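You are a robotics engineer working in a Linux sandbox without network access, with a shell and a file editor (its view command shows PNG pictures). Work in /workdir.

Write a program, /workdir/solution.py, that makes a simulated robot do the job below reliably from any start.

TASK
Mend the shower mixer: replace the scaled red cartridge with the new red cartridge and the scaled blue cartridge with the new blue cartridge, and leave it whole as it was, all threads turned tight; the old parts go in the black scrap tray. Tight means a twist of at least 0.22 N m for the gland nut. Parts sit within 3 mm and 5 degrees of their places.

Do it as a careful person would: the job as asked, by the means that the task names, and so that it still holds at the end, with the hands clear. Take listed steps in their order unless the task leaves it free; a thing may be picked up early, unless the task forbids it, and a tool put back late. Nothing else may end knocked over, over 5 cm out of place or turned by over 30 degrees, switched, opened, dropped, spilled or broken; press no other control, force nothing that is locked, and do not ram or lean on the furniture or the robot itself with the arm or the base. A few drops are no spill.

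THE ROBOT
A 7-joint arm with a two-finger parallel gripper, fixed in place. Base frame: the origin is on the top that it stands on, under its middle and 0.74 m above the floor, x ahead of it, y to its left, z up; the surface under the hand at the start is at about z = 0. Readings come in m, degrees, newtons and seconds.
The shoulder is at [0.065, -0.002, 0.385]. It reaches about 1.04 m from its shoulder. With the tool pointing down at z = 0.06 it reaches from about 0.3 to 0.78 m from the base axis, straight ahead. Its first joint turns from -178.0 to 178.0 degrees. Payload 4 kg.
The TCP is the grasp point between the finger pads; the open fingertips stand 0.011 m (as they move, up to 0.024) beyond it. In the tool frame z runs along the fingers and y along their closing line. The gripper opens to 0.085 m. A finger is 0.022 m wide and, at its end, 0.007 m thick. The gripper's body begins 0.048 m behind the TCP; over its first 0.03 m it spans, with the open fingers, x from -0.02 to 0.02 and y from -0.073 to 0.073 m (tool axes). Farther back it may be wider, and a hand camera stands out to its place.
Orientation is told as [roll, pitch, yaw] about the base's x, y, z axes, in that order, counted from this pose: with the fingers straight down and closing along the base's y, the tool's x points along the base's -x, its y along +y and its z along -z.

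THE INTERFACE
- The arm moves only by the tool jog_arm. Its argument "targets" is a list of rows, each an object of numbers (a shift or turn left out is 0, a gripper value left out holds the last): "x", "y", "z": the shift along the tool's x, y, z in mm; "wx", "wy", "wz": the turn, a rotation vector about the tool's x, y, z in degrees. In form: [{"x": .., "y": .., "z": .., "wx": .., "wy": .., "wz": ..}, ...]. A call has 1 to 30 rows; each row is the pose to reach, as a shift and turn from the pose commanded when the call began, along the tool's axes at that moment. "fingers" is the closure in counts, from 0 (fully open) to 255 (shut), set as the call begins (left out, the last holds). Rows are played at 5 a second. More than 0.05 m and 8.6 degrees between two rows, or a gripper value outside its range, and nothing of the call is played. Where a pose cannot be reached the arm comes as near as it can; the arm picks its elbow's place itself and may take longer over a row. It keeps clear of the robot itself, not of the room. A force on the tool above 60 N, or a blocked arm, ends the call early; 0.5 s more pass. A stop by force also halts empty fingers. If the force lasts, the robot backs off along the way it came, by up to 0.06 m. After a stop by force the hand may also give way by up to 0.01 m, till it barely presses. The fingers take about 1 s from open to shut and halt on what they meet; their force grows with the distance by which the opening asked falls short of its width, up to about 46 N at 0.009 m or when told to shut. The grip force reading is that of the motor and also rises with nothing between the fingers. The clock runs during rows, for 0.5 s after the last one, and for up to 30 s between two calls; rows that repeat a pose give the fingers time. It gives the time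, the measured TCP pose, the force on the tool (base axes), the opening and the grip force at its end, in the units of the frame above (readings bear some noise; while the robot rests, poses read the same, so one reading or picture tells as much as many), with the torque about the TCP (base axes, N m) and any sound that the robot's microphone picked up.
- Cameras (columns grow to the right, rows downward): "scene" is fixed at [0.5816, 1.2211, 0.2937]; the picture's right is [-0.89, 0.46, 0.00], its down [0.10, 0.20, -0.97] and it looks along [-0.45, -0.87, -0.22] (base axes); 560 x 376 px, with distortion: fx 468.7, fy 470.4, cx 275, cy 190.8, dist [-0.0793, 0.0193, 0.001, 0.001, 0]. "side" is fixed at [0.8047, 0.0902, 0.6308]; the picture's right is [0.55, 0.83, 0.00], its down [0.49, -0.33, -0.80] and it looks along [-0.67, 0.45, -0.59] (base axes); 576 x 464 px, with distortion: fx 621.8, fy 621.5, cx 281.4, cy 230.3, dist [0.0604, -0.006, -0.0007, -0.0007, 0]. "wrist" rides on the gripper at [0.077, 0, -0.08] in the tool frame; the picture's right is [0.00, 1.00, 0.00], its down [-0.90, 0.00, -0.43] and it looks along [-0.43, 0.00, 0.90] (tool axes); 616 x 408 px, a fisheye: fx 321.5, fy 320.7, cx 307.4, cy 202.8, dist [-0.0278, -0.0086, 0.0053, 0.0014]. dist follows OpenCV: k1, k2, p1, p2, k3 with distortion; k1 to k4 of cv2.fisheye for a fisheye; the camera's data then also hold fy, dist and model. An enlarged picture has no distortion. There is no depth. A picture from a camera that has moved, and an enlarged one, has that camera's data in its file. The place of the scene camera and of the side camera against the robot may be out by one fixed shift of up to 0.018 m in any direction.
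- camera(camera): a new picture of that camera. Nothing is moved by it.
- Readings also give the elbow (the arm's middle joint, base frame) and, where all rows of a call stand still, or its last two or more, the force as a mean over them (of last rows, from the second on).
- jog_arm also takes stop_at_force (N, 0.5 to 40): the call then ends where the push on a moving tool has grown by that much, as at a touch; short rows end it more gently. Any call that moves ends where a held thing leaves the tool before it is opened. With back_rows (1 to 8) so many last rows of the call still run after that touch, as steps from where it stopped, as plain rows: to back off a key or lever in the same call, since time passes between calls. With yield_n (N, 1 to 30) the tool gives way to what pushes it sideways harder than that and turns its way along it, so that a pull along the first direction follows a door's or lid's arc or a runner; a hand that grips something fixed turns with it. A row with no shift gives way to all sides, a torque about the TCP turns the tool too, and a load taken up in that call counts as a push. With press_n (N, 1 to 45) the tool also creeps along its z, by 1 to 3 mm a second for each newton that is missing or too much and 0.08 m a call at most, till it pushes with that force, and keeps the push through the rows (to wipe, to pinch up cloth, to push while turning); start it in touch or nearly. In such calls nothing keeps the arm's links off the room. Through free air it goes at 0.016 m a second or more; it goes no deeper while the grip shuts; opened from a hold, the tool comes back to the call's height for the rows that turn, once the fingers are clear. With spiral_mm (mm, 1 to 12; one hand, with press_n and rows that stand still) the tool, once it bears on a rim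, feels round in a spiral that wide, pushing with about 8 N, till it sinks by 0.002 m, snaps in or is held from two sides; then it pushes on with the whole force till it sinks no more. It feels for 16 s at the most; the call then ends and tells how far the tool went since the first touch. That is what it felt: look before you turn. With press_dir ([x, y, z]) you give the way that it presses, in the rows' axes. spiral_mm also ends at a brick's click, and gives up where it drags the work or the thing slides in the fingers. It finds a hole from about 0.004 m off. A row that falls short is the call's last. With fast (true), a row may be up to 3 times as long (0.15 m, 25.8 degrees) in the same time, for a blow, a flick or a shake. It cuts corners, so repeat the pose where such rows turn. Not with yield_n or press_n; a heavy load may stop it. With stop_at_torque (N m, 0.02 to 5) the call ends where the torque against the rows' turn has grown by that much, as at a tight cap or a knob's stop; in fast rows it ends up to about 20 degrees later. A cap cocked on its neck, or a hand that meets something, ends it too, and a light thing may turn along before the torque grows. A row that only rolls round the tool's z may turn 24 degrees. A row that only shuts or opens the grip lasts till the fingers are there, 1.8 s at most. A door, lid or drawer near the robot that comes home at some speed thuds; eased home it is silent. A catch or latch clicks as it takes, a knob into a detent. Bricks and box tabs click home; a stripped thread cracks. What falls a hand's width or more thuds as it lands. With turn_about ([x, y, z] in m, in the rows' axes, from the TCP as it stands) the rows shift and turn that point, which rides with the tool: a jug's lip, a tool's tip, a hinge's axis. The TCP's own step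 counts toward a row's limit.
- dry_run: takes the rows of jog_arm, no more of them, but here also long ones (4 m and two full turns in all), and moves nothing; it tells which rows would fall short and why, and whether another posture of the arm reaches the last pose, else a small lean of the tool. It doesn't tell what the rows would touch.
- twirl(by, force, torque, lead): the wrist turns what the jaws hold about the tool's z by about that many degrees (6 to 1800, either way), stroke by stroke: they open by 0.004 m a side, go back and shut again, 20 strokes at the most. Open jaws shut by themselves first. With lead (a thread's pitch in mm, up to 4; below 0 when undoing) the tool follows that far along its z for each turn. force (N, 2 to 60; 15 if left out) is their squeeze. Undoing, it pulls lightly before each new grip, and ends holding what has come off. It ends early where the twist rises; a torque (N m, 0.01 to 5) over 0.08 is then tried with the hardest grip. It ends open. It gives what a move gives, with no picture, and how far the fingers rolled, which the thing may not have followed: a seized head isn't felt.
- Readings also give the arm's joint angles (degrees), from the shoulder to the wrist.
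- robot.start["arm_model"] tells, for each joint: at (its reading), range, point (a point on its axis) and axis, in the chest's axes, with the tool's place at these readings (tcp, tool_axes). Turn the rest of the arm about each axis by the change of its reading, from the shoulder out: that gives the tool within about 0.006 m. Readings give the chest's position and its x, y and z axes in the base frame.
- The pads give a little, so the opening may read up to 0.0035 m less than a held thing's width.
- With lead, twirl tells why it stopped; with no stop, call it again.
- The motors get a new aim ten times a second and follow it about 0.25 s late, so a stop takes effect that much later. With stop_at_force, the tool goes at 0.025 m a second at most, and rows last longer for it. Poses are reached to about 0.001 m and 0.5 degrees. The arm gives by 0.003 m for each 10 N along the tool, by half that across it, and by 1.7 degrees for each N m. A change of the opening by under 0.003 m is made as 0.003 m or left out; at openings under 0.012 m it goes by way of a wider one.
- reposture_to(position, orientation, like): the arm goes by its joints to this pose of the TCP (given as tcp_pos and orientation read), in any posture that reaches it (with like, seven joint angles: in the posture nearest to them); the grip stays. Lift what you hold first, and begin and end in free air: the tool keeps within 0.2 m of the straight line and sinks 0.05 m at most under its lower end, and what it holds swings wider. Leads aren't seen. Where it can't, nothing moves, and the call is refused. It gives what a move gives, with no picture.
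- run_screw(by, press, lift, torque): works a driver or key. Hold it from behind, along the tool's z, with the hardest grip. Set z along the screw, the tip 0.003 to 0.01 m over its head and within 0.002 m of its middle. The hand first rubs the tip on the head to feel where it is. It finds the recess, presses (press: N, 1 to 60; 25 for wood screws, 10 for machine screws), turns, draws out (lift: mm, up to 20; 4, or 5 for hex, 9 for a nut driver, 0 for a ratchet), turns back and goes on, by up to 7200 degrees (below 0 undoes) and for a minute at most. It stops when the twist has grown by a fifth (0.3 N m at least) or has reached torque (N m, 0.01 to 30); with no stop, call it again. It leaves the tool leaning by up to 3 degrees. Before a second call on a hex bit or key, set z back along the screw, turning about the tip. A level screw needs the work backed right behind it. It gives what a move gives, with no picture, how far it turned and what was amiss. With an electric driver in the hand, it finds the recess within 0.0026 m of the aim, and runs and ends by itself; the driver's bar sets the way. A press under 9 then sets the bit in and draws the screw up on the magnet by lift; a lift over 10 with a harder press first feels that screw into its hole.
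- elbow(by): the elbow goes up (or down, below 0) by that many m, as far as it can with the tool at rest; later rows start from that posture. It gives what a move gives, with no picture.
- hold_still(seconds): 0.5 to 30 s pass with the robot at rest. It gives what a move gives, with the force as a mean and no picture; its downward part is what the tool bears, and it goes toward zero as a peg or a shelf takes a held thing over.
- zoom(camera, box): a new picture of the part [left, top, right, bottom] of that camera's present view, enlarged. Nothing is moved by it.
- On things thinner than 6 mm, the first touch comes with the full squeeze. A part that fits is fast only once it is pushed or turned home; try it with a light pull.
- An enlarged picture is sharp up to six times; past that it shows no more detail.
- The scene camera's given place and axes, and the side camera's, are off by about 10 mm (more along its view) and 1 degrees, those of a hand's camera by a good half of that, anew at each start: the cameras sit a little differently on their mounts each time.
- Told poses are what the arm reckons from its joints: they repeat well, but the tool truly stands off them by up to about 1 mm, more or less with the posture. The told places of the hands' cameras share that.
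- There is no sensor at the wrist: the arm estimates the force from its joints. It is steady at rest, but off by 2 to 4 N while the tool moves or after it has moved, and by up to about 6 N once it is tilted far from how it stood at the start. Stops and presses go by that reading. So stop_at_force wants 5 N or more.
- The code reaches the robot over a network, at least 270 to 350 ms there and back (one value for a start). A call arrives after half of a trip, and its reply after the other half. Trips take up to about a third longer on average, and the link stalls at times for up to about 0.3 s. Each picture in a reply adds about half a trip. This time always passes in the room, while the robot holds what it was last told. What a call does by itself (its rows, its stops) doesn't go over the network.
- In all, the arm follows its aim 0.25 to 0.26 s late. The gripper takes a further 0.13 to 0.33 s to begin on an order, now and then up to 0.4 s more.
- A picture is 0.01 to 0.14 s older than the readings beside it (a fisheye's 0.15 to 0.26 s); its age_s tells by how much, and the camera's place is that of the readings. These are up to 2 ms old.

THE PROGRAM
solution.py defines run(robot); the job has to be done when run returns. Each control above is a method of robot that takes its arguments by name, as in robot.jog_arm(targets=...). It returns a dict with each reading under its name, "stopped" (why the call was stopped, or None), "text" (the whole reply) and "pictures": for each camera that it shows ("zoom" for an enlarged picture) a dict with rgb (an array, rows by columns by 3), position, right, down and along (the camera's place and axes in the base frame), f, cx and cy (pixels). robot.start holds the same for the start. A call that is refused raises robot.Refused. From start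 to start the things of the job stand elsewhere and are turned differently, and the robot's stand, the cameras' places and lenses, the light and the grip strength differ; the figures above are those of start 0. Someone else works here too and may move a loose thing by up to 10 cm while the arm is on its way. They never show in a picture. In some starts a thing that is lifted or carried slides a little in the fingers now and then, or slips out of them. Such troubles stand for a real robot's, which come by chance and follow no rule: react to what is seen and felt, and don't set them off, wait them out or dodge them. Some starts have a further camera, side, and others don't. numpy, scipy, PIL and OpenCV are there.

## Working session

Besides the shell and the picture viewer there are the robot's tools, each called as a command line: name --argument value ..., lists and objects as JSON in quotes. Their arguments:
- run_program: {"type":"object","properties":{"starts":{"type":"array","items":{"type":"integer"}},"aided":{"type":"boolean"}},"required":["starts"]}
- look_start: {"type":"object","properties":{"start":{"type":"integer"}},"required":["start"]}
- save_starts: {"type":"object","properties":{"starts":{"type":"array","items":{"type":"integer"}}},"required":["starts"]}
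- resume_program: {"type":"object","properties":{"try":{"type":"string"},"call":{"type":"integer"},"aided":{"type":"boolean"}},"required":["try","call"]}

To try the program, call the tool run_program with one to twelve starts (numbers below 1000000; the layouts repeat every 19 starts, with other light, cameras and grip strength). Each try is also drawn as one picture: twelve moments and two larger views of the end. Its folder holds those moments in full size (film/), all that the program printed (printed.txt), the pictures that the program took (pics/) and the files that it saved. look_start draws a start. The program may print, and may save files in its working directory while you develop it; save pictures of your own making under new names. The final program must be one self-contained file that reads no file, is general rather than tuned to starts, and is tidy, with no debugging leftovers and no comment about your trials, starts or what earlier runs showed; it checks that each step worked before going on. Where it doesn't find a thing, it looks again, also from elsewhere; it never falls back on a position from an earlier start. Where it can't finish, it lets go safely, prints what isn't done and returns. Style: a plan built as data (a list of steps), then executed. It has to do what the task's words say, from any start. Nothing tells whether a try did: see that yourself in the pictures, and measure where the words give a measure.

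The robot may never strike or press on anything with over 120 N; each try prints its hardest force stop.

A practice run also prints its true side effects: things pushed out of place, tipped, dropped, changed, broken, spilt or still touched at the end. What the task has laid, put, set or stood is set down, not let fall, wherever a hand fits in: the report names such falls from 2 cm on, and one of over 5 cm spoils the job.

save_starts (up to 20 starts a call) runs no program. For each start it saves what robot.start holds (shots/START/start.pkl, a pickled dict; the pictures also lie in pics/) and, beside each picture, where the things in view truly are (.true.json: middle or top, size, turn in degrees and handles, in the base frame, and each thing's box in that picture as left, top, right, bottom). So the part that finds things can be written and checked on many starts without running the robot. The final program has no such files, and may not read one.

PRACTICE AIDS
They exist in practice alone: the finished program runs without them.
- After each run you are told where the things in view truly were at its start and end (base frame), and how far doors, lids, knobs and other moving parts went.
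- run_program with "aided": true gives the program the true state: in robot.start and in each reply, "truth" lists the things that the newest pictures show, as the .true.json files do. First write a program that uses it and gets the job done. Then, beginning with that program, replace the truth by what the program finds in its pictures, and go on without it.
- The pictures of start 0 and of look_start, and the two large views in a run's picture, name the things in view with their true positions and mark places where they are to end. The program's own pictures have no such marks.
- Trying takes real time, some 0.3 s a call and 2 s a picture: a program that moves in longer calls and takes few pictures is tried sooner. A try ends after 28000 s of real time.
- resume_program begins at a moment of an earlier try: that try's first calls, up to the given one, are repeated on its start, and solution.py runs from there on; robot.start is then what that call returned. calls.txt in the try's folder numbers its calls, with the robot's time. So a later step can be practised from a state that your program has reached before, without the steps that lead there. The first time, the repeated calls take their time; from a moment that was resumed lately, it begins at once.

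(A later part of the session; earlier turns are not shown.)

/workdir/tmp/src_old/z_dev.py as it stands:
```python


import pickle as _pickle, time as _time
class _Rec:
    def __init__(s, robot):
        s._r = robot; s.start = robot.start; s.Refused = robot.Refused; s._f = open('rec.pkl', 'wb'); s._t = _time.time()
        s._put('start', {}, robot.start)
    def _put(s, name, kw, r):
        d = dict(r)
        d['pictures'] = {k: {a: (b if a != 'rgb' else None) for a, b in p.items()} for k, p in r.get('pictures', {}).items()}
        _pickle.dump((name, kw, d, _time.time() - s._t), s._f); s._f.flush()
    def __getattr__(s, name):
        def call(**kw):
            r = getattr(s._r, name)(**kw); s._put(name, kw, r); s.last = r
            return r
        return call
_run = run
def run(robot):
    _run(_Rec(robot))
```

```bash
cd /workdir && ls && cat build.sh && wc -l src/* && cat src/g_job.py
```

```text
build.sh
dev.py
dims.py
lib0.py
mock.py
mont.py
pics
rec.py
runs
shots
solution.py
src
start0
t1.py
t2.py
t3.py
t4.py
tmp
#!/bin/bash
cd /workdir; if [ "$1" = final ]; then cat src/[a-h]_*.py > solution.py; else cat src/[a-h]_*.py src/z_dev.py $@ > solution.py; fi; python3 -c "import solution" && wc -l solution.py; rm -rf __pycache__
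  103 src/a_geom.py
  174 src/b_arm.py
  308 src/c_vision.py
  131 src/d_things.py
  336 src/e_scene.py
  119 src/f_grips.py
  481 src/g_job.py
   67 src/x_exp.py
   18 src/y_drop.py
   83 src/z_dev.py
 1820 total
# ---------------------------------------------------------------- the job

ROLL_LIMIT, TIGHT, NEARLY_DOWN = 150, 0.3, 1020
SURVEY = [(0.57, bearing, 22) for bearing in (80, 54, 27, 0)]
FARTHER = ([(0.72, bearing, 35) for bearing in (85, 62, 38, 14, -10)]
           + [(0.42, bearing, 0) for bearing in (80, 50, 20, -10)])


def vantage(reach, bearing, lean):
    return hand_pose(around(reach, bearing, 0.36), bearing, lean)


class Job:
    """The steps of the plan; each one looks before it acts and raises Trouble unless it has worked."""

    def __init__(self, robot):
        self.robot, self.arm, self.scene = robot, Arm(robot), Scene()
        self.held = self.grip = None
        self.overview, self.idle_twists = [], []

    # ------------------------------------------------------------ looking

    def look(self):
        if self.held:
            self.held.pose = self.arm.pose @ self.grip
        picture = self.robot.camera(camera="wrist")["pictures"]["wrist"]
        return View(picture, self.arm.pose, self.arm.gap, self.scene.mount)

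    def look_closer(self, view, *things):
        """The view and, where they fill only a small part of it, an enlarged one of some things."""
        pixels = view.project(np.vstack([apply(thing.pose, thing.shape.corners) for thing in things]))
        size = np.array(view.clear.shape[::-1])
        low, high = np.clip(pixels.min(axis=0) - 20, 0, size), np.clip(pixels.max(axis=0) + 20, 0, size)
        if not 40 < (high - low).min() <= (high - low).max() < 0.75 * size.min():
            return [view]
        picture = self.robot.zoom(camera="wrist", box=[int(edge) for edge in (*low, *high)])["pictures"]["zoom"]
        return [view, View(picture, view.hand, view.gap, self.scene.mount)]

    def look_around(self, point, height=0.2):
        """Three views from above a point, each from another side."""
        point = around(np.clip(radius(point), 0.37, 0.68), np.clip(azimuth(point), -40, 88), height)
        if self.scene.tall[cell_of(point[:2] + polygon(24, 0.12))].any():
            point = around(min(radius(point), 0.66), azimuth(point), LEAFLET_TOP + 0.04)
        views = []
        for roll in (-110, 0, 110) if self.arm.joints[6] < 0 else (110, 0, -110):
            self.travel(hand_pose(point, azimuth(point) + roll))
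            views.append(self.look())
        return views

    def spot(self, thing, view):
        """Takes a thing's pose from a view; tells whether the view shows it."""
        fit = None if thing.pose is None else self.scene.track(thing, view)
        if not (fit and fit.good) and (thing.pose is None or not isinstance(thing, Part)):
            fit = self.scene.discover(thing, [view])
        if fit and fit.good:
            self.scene.put(thing, fit.pose)
        return bool(fit and fit.good)

    def examine(self, part, point):
        """Looks closely for a part round a point, on the mixer too; tells whether it is found."""
        views, scene = self.look_around(point), self.scene
        scene.forget(part)
        for thing in scene.known(*(other for other in scene.parts if other.fitted)):
            fit = scene.refine(thing, thing.pose, views)
            if fit.good:
                scene.put(thing, fit.pose)
        seated = scene.settle(part, views)
        fit = max(filter(None, [scene.pin_down(part, views), seated]), key=lambda fit: fit.weight)
        if seated.good and distance(seated.pose, fit.pose) < 0.003 and fit.pose[2, 2] > 0.997:
            fit = seated
        if fit.good:
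            part.pose, part.fitted = fit.pose, fit is seated
        return fit.good

    def hunt(self, thing):
        """Looks for a thing where it was last, and then from high up over the whole table."""
        self.scene.forget(thing)
        views, small = [vantage(*place) for place in SURVEY + FARTHER], isinstance(thing, Part)
        if thing.last_seen is not None:
            if small and self.examine(thing, thing.last_seen):
                if np.linalg.norm((thing.place - thing.last_seen)[:2]) < 0.13 or self.examine(thing, thing.place):
                    return
            views.sort(key=lambda pose: np.linalg.norm((pose[:3, 3] - thing.last_seen)[:2]))
        for pose in views:
            self.travel(pose)
            if self.spot(thing, self.look()) and (not small or self.examine(thing, thing.place)):
                return
        raise Trouble(f"the {thing.name} is nowhere in sight")

    def locate(self, thing, view):
        """Takes a thing's pose from a view, else hunts for it; tells whether the view was enough."""
        carrier = self.scene.mixer if thing.fitted else thing
        if not self.spot(carrier, view):
            self.hunt(carrier)
            return False
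        if thing.fitted:
            fit = self.scene.settle(thing, [view])
            if not fit.good:
                self.hunt(thing)
                return False
            thing.pose = fit.pose
        return True

    def check_grip(self, views):
        """Takes from the views how the held part sits in the fingers now."""
        fit = self.scene.in_hand(self.held, views)
        if fit.good:
            self.held.pose, self.grip = fit.pose, inverse(views[0].hand) @ fit.pose

    # ------------------------------------------------------------ moving

    def aloft(self, hand):
        """The hand's pose, raised so that neither it nor its load can touch the things on the table."""
        low = lowest(hand, hand_cloud(0.04))
        if self.held:
            low = min(low, lowest(hand @ self.grip, self.held.shape.corners))
        return raised(hand, max(0, CRUISE - low))

    def travel(self, goal):
        """Up, across and down to a pose; an empty hand opens on the way."""
        start, end = self.aloft(self.arm.aim), goal
        while end[2, 3] < start[2, 3] - 0.05 and reachable(raised(end, 0.03)):
            end = raised(end, 0.03)
        self.arm.move(start, end, goal, **({} if self.held else {"fingers": counts(FULL_OPENING)}))
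        self.arm.raise_elbow()

    def lift(self):
        """Straight up until the hand is clear of the work; tells whether something holds it back."""
        return self.arm.feel(self.aloft(self.arm.aim), self.held.pull if self.held else 15)

    def approach(self, choose, observe, offset=np.eye(4)):
        """Hovers over the hand's pose that is chosen, until a look from there leaves the choice as it is."""
        seen_from = None
        for _ in range(7):
            hand, grip = choose()
            hover = self.aloft(hand)
            lookouts = (at_height(hover @ aside, hover[2, 3]) for aside in (offset, inverse(offset)))
            lookout = next(filter(reachable, lookouts), hover)
            if (seen_from is not None and distance(seen_from, lookout) < 0.015
                    and angle(seen_from[:3, 0], hand[:3, 0]) < 40):
                if np.abs(untwist(inverse(self.arm.aim) @ hover) * [1, 1, 1, 0.001, 0.001, 0.001]).max() > 0.002:
                    self.arm.move(hover)
                return hand, grip
            self.travel(lookout)
            seen_from = self.arm.aim if observe(self.look(), hand @ grip) else None
        raise Trouble("the scene keeps changing")

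    def close_on(self, part):
        self.arm.grip(0)
        if not part.width - 0.004 < self.arm.gap < part.width + 0.008:
            raise Trouble(f"the fingers missed the {part.name}")

    def check_held(self):
        if self.arm.gap < self.held.width - 0.004:
            raise Trouble(f"the {self.held.name} slipped")

    def let_go(self):
        self.held = None
        self.arm.grip(self.arm.gap + 0.016)
        self.arm.move(self.aloft(self.arm.aim))
        self.arm.grip(FULL_OPENING)

    def grasp(self, part, targets, roll=None):
        """Closes the fingers on a part in a way that suits one of the targets, else a stopover."""
        def choose():
            planner, start = Planner(self.scene, part), self.arm.aim
            choice = planner.take(targets(), start, roll) or planner.take(planner.stopovers(), start, roll)
            if not choice:
                raise Trouble(f"there is no way to take the {part.name}")
            return choice

        if part.pose is None:
            self.hunt(part)
        hand, grip = self.approach(choose, lambda view, _: self.locate(part, view))
        self.arm.feel(hand, gentle=0.004, fingers=counts(part.opening))
        if self.arm.pose[2, 3] > hand[2, 3] + 0.0025:
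            raise Trouble(f"something is in the way of the {part.name}")
        x, _, z = (inverse(self.arm.pose) @ hand)[:3, 3]
        self.close_on(part)
        self.grip = shift(x, 0, z) @ grip

    def pick_up(self, part, targets):
        self.grasp(part, targets, -ROLL_LIMIT if isinstance(part, Nut) and part.fitted else None)
        start, seated = self.arm.aim, part.fitted
        if seated and isinstance(part, Nut):
            self.work_loose(part)
        self.held, part.fitted, part.scrapped = part, False, False
        if self.lift():
            self.check_held()
            self.arm.feel(at_height(self.arm.aim, start[2, 3]))
            self.held, part.fitted = None, seated
            raise Trouble(f"the {part.name} did not come along")

    def bring(self, part, targets):
        """Gets a part into the hand in a grip that suits one of the targets."""
        for _ in range(4):
            if self.held is not part:
                self.pick_up(part, targets)
            if Planner(self.scene, part).place(self.grip, targets(), self.arm.aim)[1] is not None:
                return
            self.set_aside()
        raise Trouble(f"no grip on the {part.name} suits its place")

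    def carry(self, targets, observe, offset=np.eye(4)):
        """Hovers with the held part over one of the targets; gives the hand's pose that puts it there."""
        def choose():
            hand = Planner(self.scene, self.held).place(self.grip, targets(), self.arm.aim)[1]
            if hand is None:
                raise Trouble(f"the {self.held.name} can't be put down in this grip")
            return hand, self.grip

        return self.approach(choose, observe, offset)[0]

    def set_down(self, targets, into=None):
        """Stands the held part on the table or into the tray, and sees that it is there."""
        part = self.held

        def observe(view, pose):
            self.check_grip([view])
            return self.locate(into, view) if into else self.scene.is_bare(view, part, pose)

        hand = self.carry(targets, observe)
        self.arm.feel(raised(hand, -0.01), gentle=0.016)
        self.check_held()
        if self.arm.pose[2, 3] > hand[2, 3] + FINGERS_FIRST + 0.003:
            self.scene.bare[cell_of((hand @ self.grip)[:3, 3])] = False
            raise Trouble(f"something is under the {part.name}")
        part.pose = hand @ self.grip
        self.let_go()
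        self.locate(part, self.look())

    def set_aside(self):
        self.set_down(lambda: Planner(self.scene, self.held).stopovers())

    def insert(self, part):
        """Lowers the held part onto its seat, as far as it goes by itself."""
        def observe(view, _):
            if not self.locate(self.scene.mixer, view):
                return False
            self.check_grip(self.look_closer(view, part))
            return True

        offset = shift(y=0.07) if isinstance(part, Plate) else shift(x=-0.03)
        hand = self.carry(lambda: self.scene.seats(part), observe, offset)
        if self.arm.feel(raised(hand, part.entry + 0.004)):
            raise Trouble(f"the {part.name} was stopped above its seat")
        self.arm.reconcile()
        line, depth = hand, hand[2, 3] + part.stop
        for tries_left in (2, 1, 0):
            self.arm.feel(at_height(line, depth - 0.005), step=0.003, gentle=0.014)
            self.check_held()
            if self.arm.pose[2, 3] < depth + 0.0025:
                return hand
            if tries_left:
                self.arm.play([self.arm.aim] * 2, press_n=8, spiral_mm=2, press_dir=list(-self.arm.aim[2, :3]))
                line = self.arm.aim
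        raise Trouble(f"the {part.name} does not go on")

    def press_home(self, part, hand):
        """Pushes a handle down in small steps until it snaps onto its stem."""
        self.arm.heard = ""
        while "snap" not in self.arm.heard and self.arm.push < 45 and self.arm.aim[2, 3] > hand[2, 3] - 0.022:
            self.arm.play([raised(self.arm.aim, -0.0025)])
        snapped = "snap" in self.arm.heard or self.arm.pose[2, 3] < hand[2, 3] + 0.0015
        self.arm.play([at_height(self.arm.aim, self.arm.pose[2, 3])])
        if not snapped:
            raise Trouble(f"the {part.name} did not snap on")

    def stroke(self, nut, degrees, torque):
        """Turns the gripped nut clockwise by up to so much, with a new grip where the wrist has run out.

        Tells whether the twist has stopped it."""
        sense = np.sign(degrees)
        room = ROLL_LIMIT + sense * polar(self.arm.aim)[3]
        if room < 20:
            back = 60 * ((2 * ROLL_LIMIT + 10 - room) // 60)
            self.arm.grip(nut.opening)
            if self.arm.roll(-sense * back, step=22):
                raise Trouble(self.arm.reply["stopped"])
            self.close_on(nut)
            room += back
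        self.idle_twists.append(self.arm.twist)
        before = polar(self.arm.aim)[3]
        step = 3 if sense > 0 and nut.wound > NEARLY_DOWN - 1 else 15
        stopped = self.arm.roll(sense * min(abs(degrees), room), PITCH, step, stop_at_torque=torque)
        nut.wound += before - polar(self.arm.aim)[3]
        nut.pose = self.arm.aim @ self.grip
        if not stopped:
            self.idle_twists.append(self.arm.twist)
        return stopped

    def work_loose(self, nut):
        """Unscrews the gripped nut until a light pull lifts it."""
        for _ in range(12):
            if nut.wound > 1:
                self.stroke(nut, -nut.wound, 0.7)
                continue
            start = self.arm.aim
            if not self.arm.feel(raised(start, 0.006), step=0.002):
                return
            self.arm.play([start])
            nut.wound = 180
        raise Trouble(f"the {nut.name} does not come off")

    def pull_tight(self):
        """Turns on in small steps; tells whether the twist then shows the nut to be tight."""
        idle, twists = np.median(self.idle_twists), []
        for _ in range(10):
            self.arm.roll(1.5)
            twists.append(self.arm.twist - idle)
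            if len(twists) > 1 and min(twists[-2:]) >= TIGHT:
                return True
        return np.mean(twists[-5:]) >= 0.8 * TIGHT

    def recover(self):
        """Takes stock after a mishap and gets the hand clear of the work."""
        self.arm.read(self.robot.hold_still(seconds=0.5))
        part = self.held
        if part and self.arm.gap < part.width - 0.004:
            part.pose, self.held = self.arm.pose @ self.grip, None
            self.scene.forget(part)
        if not self.held and self.arm.gap > 0.005 and self.arm.reply["grasp_force"] > 10:
            self.arm.grip(self.arm.gap + 0.016)
        self.lift()

    # ------------------------------------------------------------ the steps

    def survey(self, mixer):
        """Finds the mixer, learns from it how the camera sits, and maps the table."""
        self.arm.move(at_height(self.arm.aim, 0.38))
        self.overview = []
        for place in SURVEY if azimuth(self.arm.aim[:3, 3]) > 40 else SURVEY[::-1]:
            self.travel(vantage(*place))
            self.overview.append(self.look())
        fit = self.scene.discover(mixer, self.overview, together=False)
        if fit and fit.good:
            self.scene.put(mixer, fit.pose)
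        else:
            self.hunt(mixer)
        self.overview += self.look_around(mixer.place, 0.17)
        self.scene.calibrate(self.overview)
        if self.scene.calibrate(self.overview) > 1.5:
            raise Trouble("the views of the mixer do not agree")
        self.scene.learn_table(self.overview)

    def find(self, thing):
        fit = self.scene.discover(thing, self.overview)
        if fit and fit.good:
            self.scene.put(thing, fit.pose)
        else:
            self.hunt(thing)

    def map_table(self, _):
        for view in self.overview:
            self.scene.map_ground(view)

    def remove(self, part):
        """Takes a part off the mixer and stands it on the table."""
        def targets():
            return self.scene.spots(part)

        self.bring(part, targets)
        self.set_down(targets)

    def scrap(self, part):
        def targets():
            return self.scene.tray_spots(part)

        if self.held is part or not self.scene.in_tray(part):
            self.bring(part, targets)
            self.set_down(targets, self.scene.tray)
        part.scrapped = self.scene.in_tray(part)
        if not part.scrapped:
            raise Trouble(f"the {part.name} is not in the tray")

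    def fit(self, part):
        play = part.stop if isinstance(part, Nut) else 0
        if not self.scene.is_home(part, play):
            self.bring(part, lambda: self.scene.seats(part))
            hand = self.insert(part)
            if isinstance(part, Handle):
                self.press_home(part, hand)
            part.pose, part.fitted, part.wound = raised(hand, play) @ self.grip, True, 0
            self.let_go()
        self.locate(part, self.look())
        if not self.scene.is_home(part, play):
            raise Trouble(f"the {part.name} is not in its place")

    def tighten(self, nut):
        """Screws a nut down, slowly at the end, until it is tight; takes it off for a new start if it won't be."""
        if not nut.fitted:
            self.fit(nut)
        self.grasp(nut, lambda: None, ROLL_LIMIT)
        self.idle_twists, tight = [self.arm.twist], False
        for _ in range(14):
            left = NEARLY_DOWN - nut.wound
            tight = self.stroke(nut, left if left > 1 else 90, TIGHT) and self.pull_tight()
            if tight:
                break
        self.let_go()
        self.locate(nut, self.look())
        if not (tight and self.scene.is_home(nut)):
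            self.remove(nut)
            raise Trouble(f"the {nut.name} did not come tight on its seat")

    def inspect(self, thing):
        """Sees that the outer parts are on the mixer, or that the old ones are in the tray."""
        point = around(min(radius(thing.place), 0.68), azimuth(thing.place), 0.18)
        self.travel(hand_pose(point, azimuth(point)))
        view = self.look()
        if thing is self.scene.tray:
            seen = [thing] + [part for part in self.scene.parts if part.name.startswith("scaled")]
        else:
            seen = [part for part in self.scene.parts if isinstance(part, (Handle, Plate))]
        for other in seen:
            self.locate(other, view)
            if other.name.startswith("scaled"):
                self.scrap(other)
            elif other is not thing and not self.scene.is_home(other):
                raise Trouble(f"the {other.name} is not in its place")

    def attempt(self, action, name):
        """Does a step, with a few new tries after a mishap; tells whether it is done."""
        for _ in range(6):
            try:
                getattr(self, action)(self.scene.named(name))
                return True
            except (Trouble, self.robot.Refused) as trouble:
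                print(f"{action} {name}: {trouble}")
            with contextlib.suppress(Trouble, self.robot.Refused):
                self.recover()
        return False

    def withdraw(self):
        """Puts down what is in the hand, if need be just where it is, and takes the hand up and away."""
        for last_try in (False, False, True):
            with contextlib.suppress(Trouble, self.robot.Refused):
                self.recover()
                if self.held and last_try:
                    self.arm.feel(at_height(self.arm.aim, 0.02))
                    self.let_go()
                if self.held:
                    self.set_aside()
                self.travel(vantage(0.5, np.clip(azimuth(self.arm.aim[:3, 3]), 0, 80), 0))
                return


PLAN = [
    ("survey", "mixer"),
    ("find", "scrap tray"),
    ("map_table", "mixer"),
    ("find", "new red cartridge"),
    ("find", "new blue cartridge"),
    ("remove", "red handle"),
    ("remove", "blue handle"),
    ("remove", "cover plate"),
    ("remove", "red gland nut"),
    ("scrap", "scaled red cartridge"),
    ("fit", "new red cartridge"),
    ("fit", "red gland nut"),
    ("tighten", "red gland nut"),
    ("remove", "blue gland nut"),
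    ("scrap", "scaled blue cartridge"),
    ("fit", "new blue cartridge"),
    ("fit", "blue gland nut"),
    ("tighten", "blue gland nut"),
    ("fit", "cover plate"),
    ("fit", "red handle"),
    ("fit", "blue handle"),
    ("inspect", "scrap tray"),
    ("inspect", "mixer"),
]


def run(robot):
    job = Job(robot)
    left = list(PLAN)
    while left and job.attempt(*left[0]):
        left.pop(0)
    job.withdraw()
    print("Not done: " + "; ".join(" ".join(step) for step in left) if left else "The mixer is mended.")
```

```bash
cd /workdir && cat src/a_geom.py src/b_arm.py src/d_things.py src/f_grips.py
```

```text
import contextlib
import copy
import itertools

import cv2
import numpy as np
from scipy import ndimage
from scipy.optimize import least_squares
from scipy.spatial.transform import Rotation

# ---------------------------------------------------------------- geometry

UP = np.array([0.0, 0.0, 1.0])


def unit(v):
    v = np.asarray(v, float)
    return v / np.maximum(np.linalg.norm(v, axis=-1, keepdims=True), 1e-12)


def shift(x=0.0, y=0.0, z=0.0):
    pose = np.eye(4)
    pose[:3, 3] = x, y, z
    return pose


def turn(x=0.0, y=0.0, z=0.0):
    """The pose that turns by a rotation vector in degrees."""
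    pose = np.eye(4)
    pose[:3, :3] = cv2.Rodrigues(np.radians([float(x), float(y), float(z)]))[0]
    return pose


def inverse(pose):
    out = np.eye(4)
    out[:3, :3] = pose[:3, :3].T
    out[:3, 3] = -pose[:3, :3].T @ pose[:3, 3]
    return out


def apply(pose, points):
    return np.asarray(points, float) @ pose[:3, :3].T + pose[:3, 3]


def rotvec(pose):
    return Rotation.from_matrix(pose[:3, :3]).as_rotvec(degrees=True)


def twist(six):
    """The pose for a shift in m and a turn in degrees."""
    return shift(*six[:3]) @ turn(*six[3:])


def untwist(pose):
    return np.r_[pose[:3, 3], rotvec(pose)]


def heading(v):
    return float(np.degrees(np.arctan2(v[1], v[0])))


def direction(degrees):
    return np.array([np.cos(np.radians(degrees)), np.sin(np.radians(degrees)), 0.0])


def wrap(degrees, period=360.0):
    return (degrees + period / 2) % period - period / 2


def angle(a, b):
    return float(np.degrees(np.arccos(np.clip(unit(a) @ unit(b), -1, 1))))


def distance(a, b):
    return float(np.linalg.norm(a[:3, 3] - b[:3, 3]))


def raised(pose, by):
    return shift(z=by) @ pose


def at_height(pose, z):
    return raised(pose, z - pose[2, 3])


def lowest(pose, points):
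    return float(apply(pose, points)[:, 2].min())


def between(corners):
    """A convex body's corners and points on the lines that join them."""
    return np.vstack([(s * corners[:, None] + (1 - s) * corners[None]).reshape(-1, 3) for s in (0, 0.25, 0.5)])


def standing(x, y, z=0.0, yaw=0.0):
    return shift(x, y, z) @ turn(z=yaw)


def hand_pose(point, yaw, lean=0.0):
    """Fingers down at a point with the camera towards yaw; they lean towards the camera's side."""
    return shift(*point) @ turn(z=yaw) @ turn(x=180) @ turn(y=lean)


# ---------------------------------------------------------------- the arm

SHOULDER = np.array([0.06, 0.0, 0.385])
UPPER_ARM, FOREARM, WRIST_TO_TCP = 0.4208, 0.3143, 0.3095
FULL_OPENING = 0.085


class Trouble(Exception):
    """A step did not work out as planned."""


def azimuth(point):
    return heading(np.asarray(point)[:2] - SHOULDER[:2])


def radius(point):
    return float(np.linalg.norm(np.asarray(point)[:2] - SHOULDER[:2]))


def around(reach, bearing, z):
    """The point at a distance and a bearing from the arm's first axis."""
    return np.r_[(SHOULDER + reach * direction(bearing))[:2], z]


def wrist_of(pose):
    return pose[:3, 3] - WRIST_TO_TCP * pose[:3, 2]


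def posture(pose):
    """For the elbow-up posture: the stretch in m, the wrist's bend and the last joint's angle.

    A hand that points straight down needs no bend to keep its wrist from flipping."""
    reach = wrist_of(pose) - SHOULDER
    stretch = np.linalg.norm(reach)
    line = reach / stretch
    cosine = np.clip((FOREARM ** 2 + stretch ** 2 - UPPER_ARM ** 2) / (2 * FOREARM * stretch), -1, 1)
    forearm = cosine * line - np.sqrt(1 - cosine ** 2) * unit(UP - line * line[2])
    bend = angle(forearm, pose[:3, 2])
    if angle(pose[:3, 2], -UP) < 3:
        return stretch, max(bend, 20), polar(pose)[3]
    return stretch, bend, heading(forearm @ pose[:3, :3])


def reachable(pose):
    stretch, bend, roll = posture(pose)
    return (0.265 < stretch < 0.729 and 14 < bend < 110 and abs(roll) < 155 and radius(wrist_of(pose)) > 0.24
            and abs(wrap(roll - polar(pose)[3])) < 75)


def polar(pose):
    """The wrist's distance and bearing, the TCP's height, and the hand's roll and tilt against that bearing."""
    wrist = wrist_of(pose)
    local = turn(z=-azimuth(wrist)) @ pose
    tilt = unit([local[1, 2], -local[0, 2]]) * angle(local[:3, 2], -UP)
    return np.r_[radius(wrist), azimuth(wrist), pose[2, 3], heading((turn(*-tilt) @ local)[:3, 0]), tilt]


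def from_polar(values):
    reach, bearing, z, roll = values[:4]
    pose = turn(z=bearing) @ turn(*values[4:]) @ turn(z=roll) @ turn(x=180)
    pose[:3, 3] = around(reach, bearing, 0) + WRIST_TO_TCP * pose[:3, 2]
    return at_height(pose, z)


def glide(start, end):
    """Poses between two sets of polar values that ease in and out."""
    fine = [from_polar(start + s * (end - start)) for s in np.linspace(0, 1, 9)]
    rows = 8 * max(max(distance(a, b) / 0.045, np.linalg.norm(rotvec(inverse(a) @ b)) / 16)
                   for a, b in zip(fine, fine[1:]))
    weights = np.ones(1) if rows < 0.5 else np.r_[0.5, np.ones(int(rows)), 0.5]
    return [from_polar(start + s * (end - start)) for s in np.cumsum(weights) / weights.sum()]


def finger_reach(opening):
    """How far the fingertips stand beyond the TCP."""
    link, shut = 0.0574, -0.101
    sine = shut + opening / 2 / link
    return 0.024 + link * (np.sqrt(1 - sine ** 2) - np.sqrt(1 - shut ** 2))


def counts(opening):
    return int(np.clip(round(255 * (1 - opening / FULL_OPENING)), 0, 255))


class Arm:
    """Moves the robot by poses in the base frame; aim is the commanded pose and pose the measured one."""

    def __init__(self, robot):
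        self.robot, self.heard = robot, ""
        self.read(robot.start)
        self.aim = self.pose.copy()

    def read(self, reply):
        self.reply = reply
        self.pose = shift(*reply["tcp_pos"])
        self.pose[:3, :3] = (Rotation.from_euler("xyz", reply["orientation"], degrees=True).as_matrix()
                             @ np.diag([-1.0, 1.0, -1.0]))
        self.gap, self.joints = reply["finger_gap"], reply["joint angles"]
        self.push, self.twist = reply["force"][2], reply["torque"][2]
        self.heard += str(reply.get("heard", ""))

    def play(self, poses, **options):
        """Runs through the poses; tells whether the arm was stopped on the way."""
        for first in range(0, len(poses), 30):
            start, chunk = self.aim, poses[first:first + 30]
            steps = [untwist(inverse(start) @ pose) * [1000, 1000, 1000, 1, 1, 1] for pose in chunk]
            rows = [dict(zip(("x", "y", "z", "wx", "wy", "wz"), map(float, step))) for step in steps]
            self.read(self.robot.jog_arm(targets=rows, **options))
            if "out of reach" in self.reply["text"]:
                self.aim = self.pose.copy()
                raise Trouble("a pose was out of reach")
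            if "left the tool" in self.reply["text"]:
                self.aim = self.pose.copy()
                raise Trouble("the load slipped")
            if self.reply["stopped"]:
                self.aim = self.nearest([start] + chunk)
                return True
            self.aim = self.pose.copy() if "press_n" in options else chunk[-1]
        return False

    def nearest(self, poses):
        """The pose on a path that lies closest to where the tool has stopped."""
        scale = np.array([1, 1, 1, 0.002, 0.002, 0.002])
        best = 0.004, self.pose.copy()
        for a, b in zip(poses, poses[1:]):
            line, here = (untwist(inverse(a) @ pose) * scale for pose in (b, self.pose))
            s = np.clip(line @ here / max(line @ line, 1e-12), 0, 1)
            if np.linalg.norm(here - s * line) < best[0]:
                best = np.linalg.norm(here - s * line), a @ twist(s * line / scale)
        return best[1]

    def move(self, *goals, **options):
        """Through free air, by way of each goal, turning the way that the last joint allows."""
        poses, here = [], polar(self.aim)
        here[3] = self.joints[6] + wrap(here[3] - self.joints[6])
        for goal in goals:
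            there = polar(goal)
            roll = here[3] if abs(wrap(there[3] - here[3])) < 12 else posture(goal)[2]
            there[3] = roll + wrap(there[3] - roll)
            if goal is goals[-1] or np.abs(there - here).max() > 0.001:
                poses += poses[-1:] + glide(here, there)
                here = there
        if self.play(poses, fast=True, **options):
            raise Trouble(self.reply["stopped"])
        self.reconcile()

    def reconcile(self):
        """In free air the readings scatter about the commanded pose; a wide miss means that a stop has reset it."""
        miss = untwist(inverse(self.aim) @ self.pose)
        wide = np.linalg.norm(miss[:3]) > 0.0012 or np.linalg.norm(miss[3:]) > 0.5
        self.aim = self.aim @ twist(miss * (1 if wide else 0.4))

    def feel(self, goal, force=7, step=0.005, gentle=0.0, **options):
        """Straight up or down to a pose, the last stretch gently; tells whether a touch stopped it."""
        start, end = self.aim[2, 3], goal[2, 3]
        brake = end - np.sign(end - start) * min(gentle, abs(end - start))
        heights = np.r_[np.linspace(start, brake, 1 + int(np.ceil(abs(brake - start) / step)))[1:],
                        np.linspace(brake, end, 1 + int(np.ceil(abs(end - brake) / 0.002)))[1:]]
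        return self.play([at_height(goal, height) for height in heights], stop_at_force=force, **options)

    def roll(self, degrees, lead=0.0, step=15, **options):
        """Turns clockwise about the fingers' line, and follows a thread with that lead."""
        turns = np.linspace(0, degrees, 1 + int(np.ceil(abs(degrees) / step)))[1:]
        return self.play([self.aim @ turn(z=by) @ shift(z=lead * by / 360) for by in turns], **options)

    def grip(self, opening):
        self.read(self.robot.jog_arm(targets=[{}], fingers=counts(opening)))

    def raise_elbow(self):
        if abs(self.joints[2]) > 40:
            self.read(self.robot.elbow(by=0.2))
            self.reconcile()


# ---------------------------------------------------------------- the things of the job

SIDES = {"red": (RED, -0.05), "blue": (BLUE, 0.05)}
BOARD_TOP, TRAY_FLOOR, PITCH = 0.008, 0.004, 0.002


class Thing:
    """Its frame has the origin under its middle and z along its axis; pose is None until it is found.

    marks: (paint, place, area) of patches to find it by; a pair of a red and a blue one gives its direction.
    tilts: the turns about its y with which it lies on a level top, upright first.
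    symmetry: the turn about its axis that leaves it looking the same, 0 for a round thing."""

    marks, tilts, symmetry = (), (0,), 0
    fitted, scrapped, last_seen = False, False, None

    def __init__(self, name, *solids):
        self.name, self.shape, self.pose = name, Shape(*solids), None
        self.rests = [self.tipped(y=tilt) for tilt in self.tilts]

    def tipped(self, x=0, y=0):
        """The pose in which it touches a level top when it is turned so."""
        return raised(turn(x, y), -lowest(turn(x, y), self.shape.corners))

    @property
    def place(self):
        return self.pose[:3, 3]

    @property
    def upright(self):
        return self.pose[2, 2] > 0.95


class Part(Thing):
    """A thing that goes on the mixer.

    seat: its pose on the mixer.
    entry, stop: how far above the seat it can first meet the mixer, and where it comes to rest by itself.
    width: what the fingers close on.
    facings, holds_at: the directions from which they can do so, and the places along its x.
    hold: the height above its foot of the TCP in the usual grip from above.
    waist: the place along its axis for the pads when it does not stand upright.
    lean: how far the hand may lean while it takes the part off the mixer or puts it on.
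    pull: the force that may be needed to lift it.
    askew: turns about its x and y with which it may come to lean on something."""

    seat = entry = width = hold = waist = None
    stop, facings, holds_at, lean, pull = 0.0, range(0, 360, 15), (0,), 8, 15
    askew = [(0, 25), (0, 60), (0, 120), (0, 155)]

    @property
    def opening(self):
        return self.width + 0.016


class Body(Thing):
    symmetry = 360

    def __init__(self):
        solids = [prism(rectangle(0.2383, 0.0986), 0, 0.008, spacing=0.004, rims=[1]),
                  lathe([(0.0142, -0.1016), (0.0142, 0.1016)], BRASS, shift(z=0.024) @ turn(y=90),
                        spacing=0.004, rims=[]),
                  lathe([(0.0117, 0), (0.0117, 0.045)], BRASS, shift(z=0.024) @ turn(x=-90), rims=[1])]
        for paint, x in SIDES.values():
            solids += [lathe([(0.0089, 0.009)], paint, shift(x, -0.0341)),
                       lathe([(0.0145, 0.1016), (0.0145, 0.1156)], paint, shift(z=0.024) @ turn(y=90 * np.sign(x))),
                       lathe([(0.0152, 0.024), (0.0152, 0.06)], BRASS, shift(x), rims=[1])]
        super().__init__("mixer", *solids)


class Tray(Thing):
    marks, symmetry = [(DARK, (0, 0, 0.016), 0.015)], 180

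    def __init__(self):
        super().__init__("scrap tray", prism(rectangle(0.13, 0.11, 0.012), 0, 0.028, DARK, spacing=0.004))


class Handle(Part):
    width, hold, waist, entry, stop, pull, tilts = 0.042, 0.027, 0.016, 0.027, 0.006, 40, (0, 90, 180)

    def __init__(self, side):
        paint, x = SIDES[side]
        super().__init__(side + " handle", lathe([(0.021, 0), (0.021, 0.033), (0.018, 0.036)]),
                         lathe([(0.0129, 0.0362)], paint))
        self.marks = [(paint, (0, 0, 0.036), 0.0005), (PLAIN, (0, 0, 0.018), 0.002)]
        self.seat = shift(x, 0, 0.083)


class Plate(Part):
    width, hold, entry, facings, symmetry, seat = 0.056, 0.022, 0.039, (0, 180), 360, shift(z=0.071)
    marks = [(RED, (-0.083, 0, 0.01), 0.00015), (BLUE, (0.083, 0, 0.01), 0.00015)]
    holds_at = (0, -0.02, 0.02, -0.04, 0.04, -0.06, 0.06)
    askew = [(x, 0) for x in (-60, -40, -20, 20, 40, 60)] + [(0, y) for y in (-30, -15, 15, 30)]

    def __init__(self):
        super().__init__("cover plate", prism(rectangle(0.19, 0.0558), 0, 0.01, spacing=0.004),
                         *[lathe([(0.0069, 0.0105)], paint, shift(1.66 * x)) for paint, x in SIDES.values()],
                         *[lathe([(0.0073, 0.01)], PLAIN, shift(x)) for _, x in SIDES.values()])


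class Nut(Part):
    """wound: by how many degrees it is screwed on."""

    width, hold, waist, entry, stop = 0.039, 0.025, 0.011, 0.045, 0.006
    facings, symmetry, tilts, wound = range(30, 360, 60), 60, (0, 90, 180), 1230
    marks = [(BRASS, (0, 0, 0.011), 0.0016)]

    def __init__(self, side):
        super().__init__(side + " gland nut", prism(polygon(6, 0.0225, 30), 0, 0.022, BRASS),
                         lathe([(0.007, 0.022)]), lathe([(0.0157, 0)], PLAIN, turn(x=180)))
        self.seat = shift(SIDES[side][1], 0, 0.049)


class Cartridge(Part):
    width, hold, waist, entry, lean, tilts = 0.012, 0.062, 0.048, 0.02, 36, (0, 99.5)
    askew = [(0, 30), (0, 55), (0, 80), (0, 120), (0, 140)]

    def __init__(self, age, side):
        paint, x = SIDES[side]
        metal = BRASS if age == "new" else PLAIN
        super().__init__(f"{age} {side} cartridge", lathe([(0.01, 0), (0.01, 0.02)], metal, rims=[0]),
                         lathe([(0.0134, 0.0205), (0.0134, 0.0248)], paint),
                         lathe([(0.006, 0.025), (0.006, 0.069), (0.0052, 0.07)], metal, rims=[1, 2]))
        self.marks = [(paint, (0, 0, 0.023), 0.0003)]
        self.seat = shift(x, 0, 0.04)


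MIXER_MARKS = [[(RED, (-x, y, z), area), (BLUE, (x, y, z), area)] for x, y, z, area in (
    (0.05, 0, 0.119, 0.0005), (0.083, 0, 0.081, 0.00015), (0.05, -0.034, 0.009, 0.00025), (0.109, 0, 0.028, 0.0004))]


# ---------------------------------------------------------------- grips and places

CRUISE, LEAFLET_TOP, FINGERS_FIRST = 0.145, 0.28, 0.008
MOST_LEAN, MOST_SLANT = 62, 0.45
HAND_BLOCKS = [((-0.038, 0.038), (-0.042, 0.042), (-0.1, -0.06)), ((-0.065, 0.045), (-0.045, 0.045), (-0.16, -0.088)),
               ((0.04, 0.1), (-0.035, 0.035), (-0.17, -0.072)), ((-0.05, 0.05), (-0.05, 0.05), (-0.33, -0.15))]


def hand_cloud(opening):
    """Points all over the hand, in the tool frame."""
    bodies = finger_hulls(opening) + [np.array(list(itertools.product(*block))) for block in HAND_BLOCKS]
    return np.unique(np.vstack([between(body) for body in bodies]).round(4), axis=0)


class Planner:
    """Chooses how to take a part and where to put it, so that the arm reaches and the hand has room."""

    def __init__(self, scene, part):
        self.scene, self.part = scene, part
        self.floor = np.maximum(scene.heights(part), BOARD_TOP * scene.wooden)
        self.margins = [ndimage.grey_dilation(self.floor, size) for size in (3, 5, 7)]
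        self.cloud = hand_cloud(part.opening) + [0, 0, finger_reach(part.width) - finger_reach(part.opening)]

    def sunk(self, points):
        """By how much the deepest of some points lies in what is on the table."""
        return float((self.floor[cell_of(points)] + 0.0005 - points[:, 2]).max())

    def grasps(self, resting):
        """Poses of the hand on the part where it rests, each with the part's pose in that hand."""
        part = self.part
        if resting[2, 2] > 0.8:
            poses = [resting]
            local = [hand_pose((x, 0, part.hold), yaw, lean)
                     for x in part.holds_at for yaw in part.facings for lean in range(-30, 31, 10)]
        else:
            spins = range(0, 360, part.symmetry or 30)
            level_y = heading(-resting[2, :2]) if not part.symmetry and resting[2, 2] > -0.999 else 0
            poses = [resting @ turn(z=level_y + spin) for spin in spins]
            local = [hand_pose((0, 0, part.waist), yaw, lean) @ shift(z=-0.01)
                     for yaw in (0, 180) for lean in range(-180, 180, 5)] if part.waist else []
        foot = lowest(resting, part.shape.corners)
        tips = [(x, 0, finger_reach(part.width)) for x in (-0.012, 0.012)]
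        fingers = self.cloud[self.cloud[:, 2] > 0]
        for pose, grasp in itertools.product(poses, local):
            hand = pose @ grasp
            if abs(hand[2, 1]) < MOST_SLANT and hand[2, 2] < -np.cos(np.radians(MOST_LEAN)):
                hand = raised(hand, max(0, foot + 0.0022 - lowest(hand, tips)))
                hand = raised(hand, np.clip(self.sunk(apply(hand, fingers)) + 0.0001, 0, 0.004))
                yield hand, inverse(hand) @ pose

    def cost(self, hand, pose):
        """What speaks against this pose of the hand with the part at that pose; infinite where it can't be."""
        lean, foot = angle(hand[:3, 2], -UP), lowest(pose, self.part.shape.corners)
        on_mixer = pose[2, 2] > 0.99 and foot > 0.03
        if abs(hand[2, 1]) > MOST_SLANT or lean > (self.part.lean if on_mixer else MOST_LEAN):
            return np.inf
        if not reachable(hand) or not reachable(raised(hand, CRUISE - foot)):
            return np.inf
        points = apply(hand, self.cloud)
        if not on_mixer:
            points[:, 2] += np.clip(foot + 0.001 - points[:, 2].min(), 0, FINGERS_FIRST)
        if self.sunk(points) > 0:
            return np.inf
        cells = cell_of(points)
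        stretch, bend, roll = posture(hand)
        by_leaflet = np.mean(self.scene.tall[cells] & (points[:, 2] < LEAFLET_TOP))
        cramped = 0 if on_mixer else sum((points[:, 2] < margin[cells]).any() for margin in self.margins)
        off_centre = abs((inverse(pose) @ hand)[0, 3])
        return (0.7 * cramped + lean * (0.02 if hand[2, 0] >= 0 else 0.035) + 2 * abs(hand[2, 1]) + 15 * off_centre
                + 0.3 * (roll / 150) ** 2 + 20 * max(stretch - 0.69, 0) + 0.04 * max(28 - bend, 0)
                + (by_leaflet > 0) + 20 * by_leaflet)

    def tipping(self, pose, rest):
        """The least cost of taking the part from a pose and putting it down there on another of its sides."""
        ends = [(0, standing(*pose[:2, 3], 0, yaw) @ rest) for yaw in range(0, 360, 45)]
        costs = [(self.cost(hand, hand @ grip), hand, grip) for hand, grip in self.grasps(pose)
                 if angle(grip[2, :3], -rest[2, :3]) < MOST_LEAN]
        return min((cost + self.place(grip, ends, hand)[0] for cost, hand, grip in costs if cost < np.inf),
                   default=np.inf)

    def stopovers(self):
        """Spots for a part that needs a new grip: upright ones, else ones from which it can be tipped further up."""
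        part, found = self.part, self.scene.spots(self.part)
        for before, rest in zip(part.rests, part.rests[1:]):
            if part.pose[2, 2] < rest[2, 2] + 0.7:
                found += [(price + self.tipping(pose, before) + 10 * (1 - rest[2, 2]), pose)
                          for price, pose in self.scene.spots(part, rest)[:120:2]]
        return sorted(found, key=lambda pair: pair[0])

    @staticmethod
    def detour(start, end):
        return 0.003 * abs(posture(start)[2] - posture(end)[2]) + distance(start, at_height(end, start[2, 3]))

    def place(self, grip, targets, start, bound=np.inf):
        """The least cost of bringing the part to one of the targets in this grip, and the hand's pose for it."""
        best, back = (bound, None), inverse(grip)
        for price, pose in targets:
            if price >= best[0]:
                break
            cost = price + self.cost(pose @ back, pose)
            if cost < best[0]:
                best = min(best, (cost + self.detour(start, pose @ back), pose @ back), key=lambda pair: pair[0])
        return best

    def take(self, targets, start, roll=None):
        """The best grasp that brings the part to one of the targets, if need be close to a roll; or None."""
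        options = []
        for hand, grip in self.grasps(self.part.pose):
            wish = self.detour(start, hand) if roll is None else 0.01 * abs(posture(hand)[2] - roll)
            options.append((self.cost(hand, hand @ grip) + wish, hand, grip))
        bound, best = np.inf, None
        for cost, hand, grip in sorted(options, key=lambda option: option[0]):
            if cost < bound:
                rest, end = self.place(grip, targets, hand, bound - cost) if targets is not None else (0, hand)
                if end is not None:
                    bound, best = cost + rest, (hand, grip)
        return best
```

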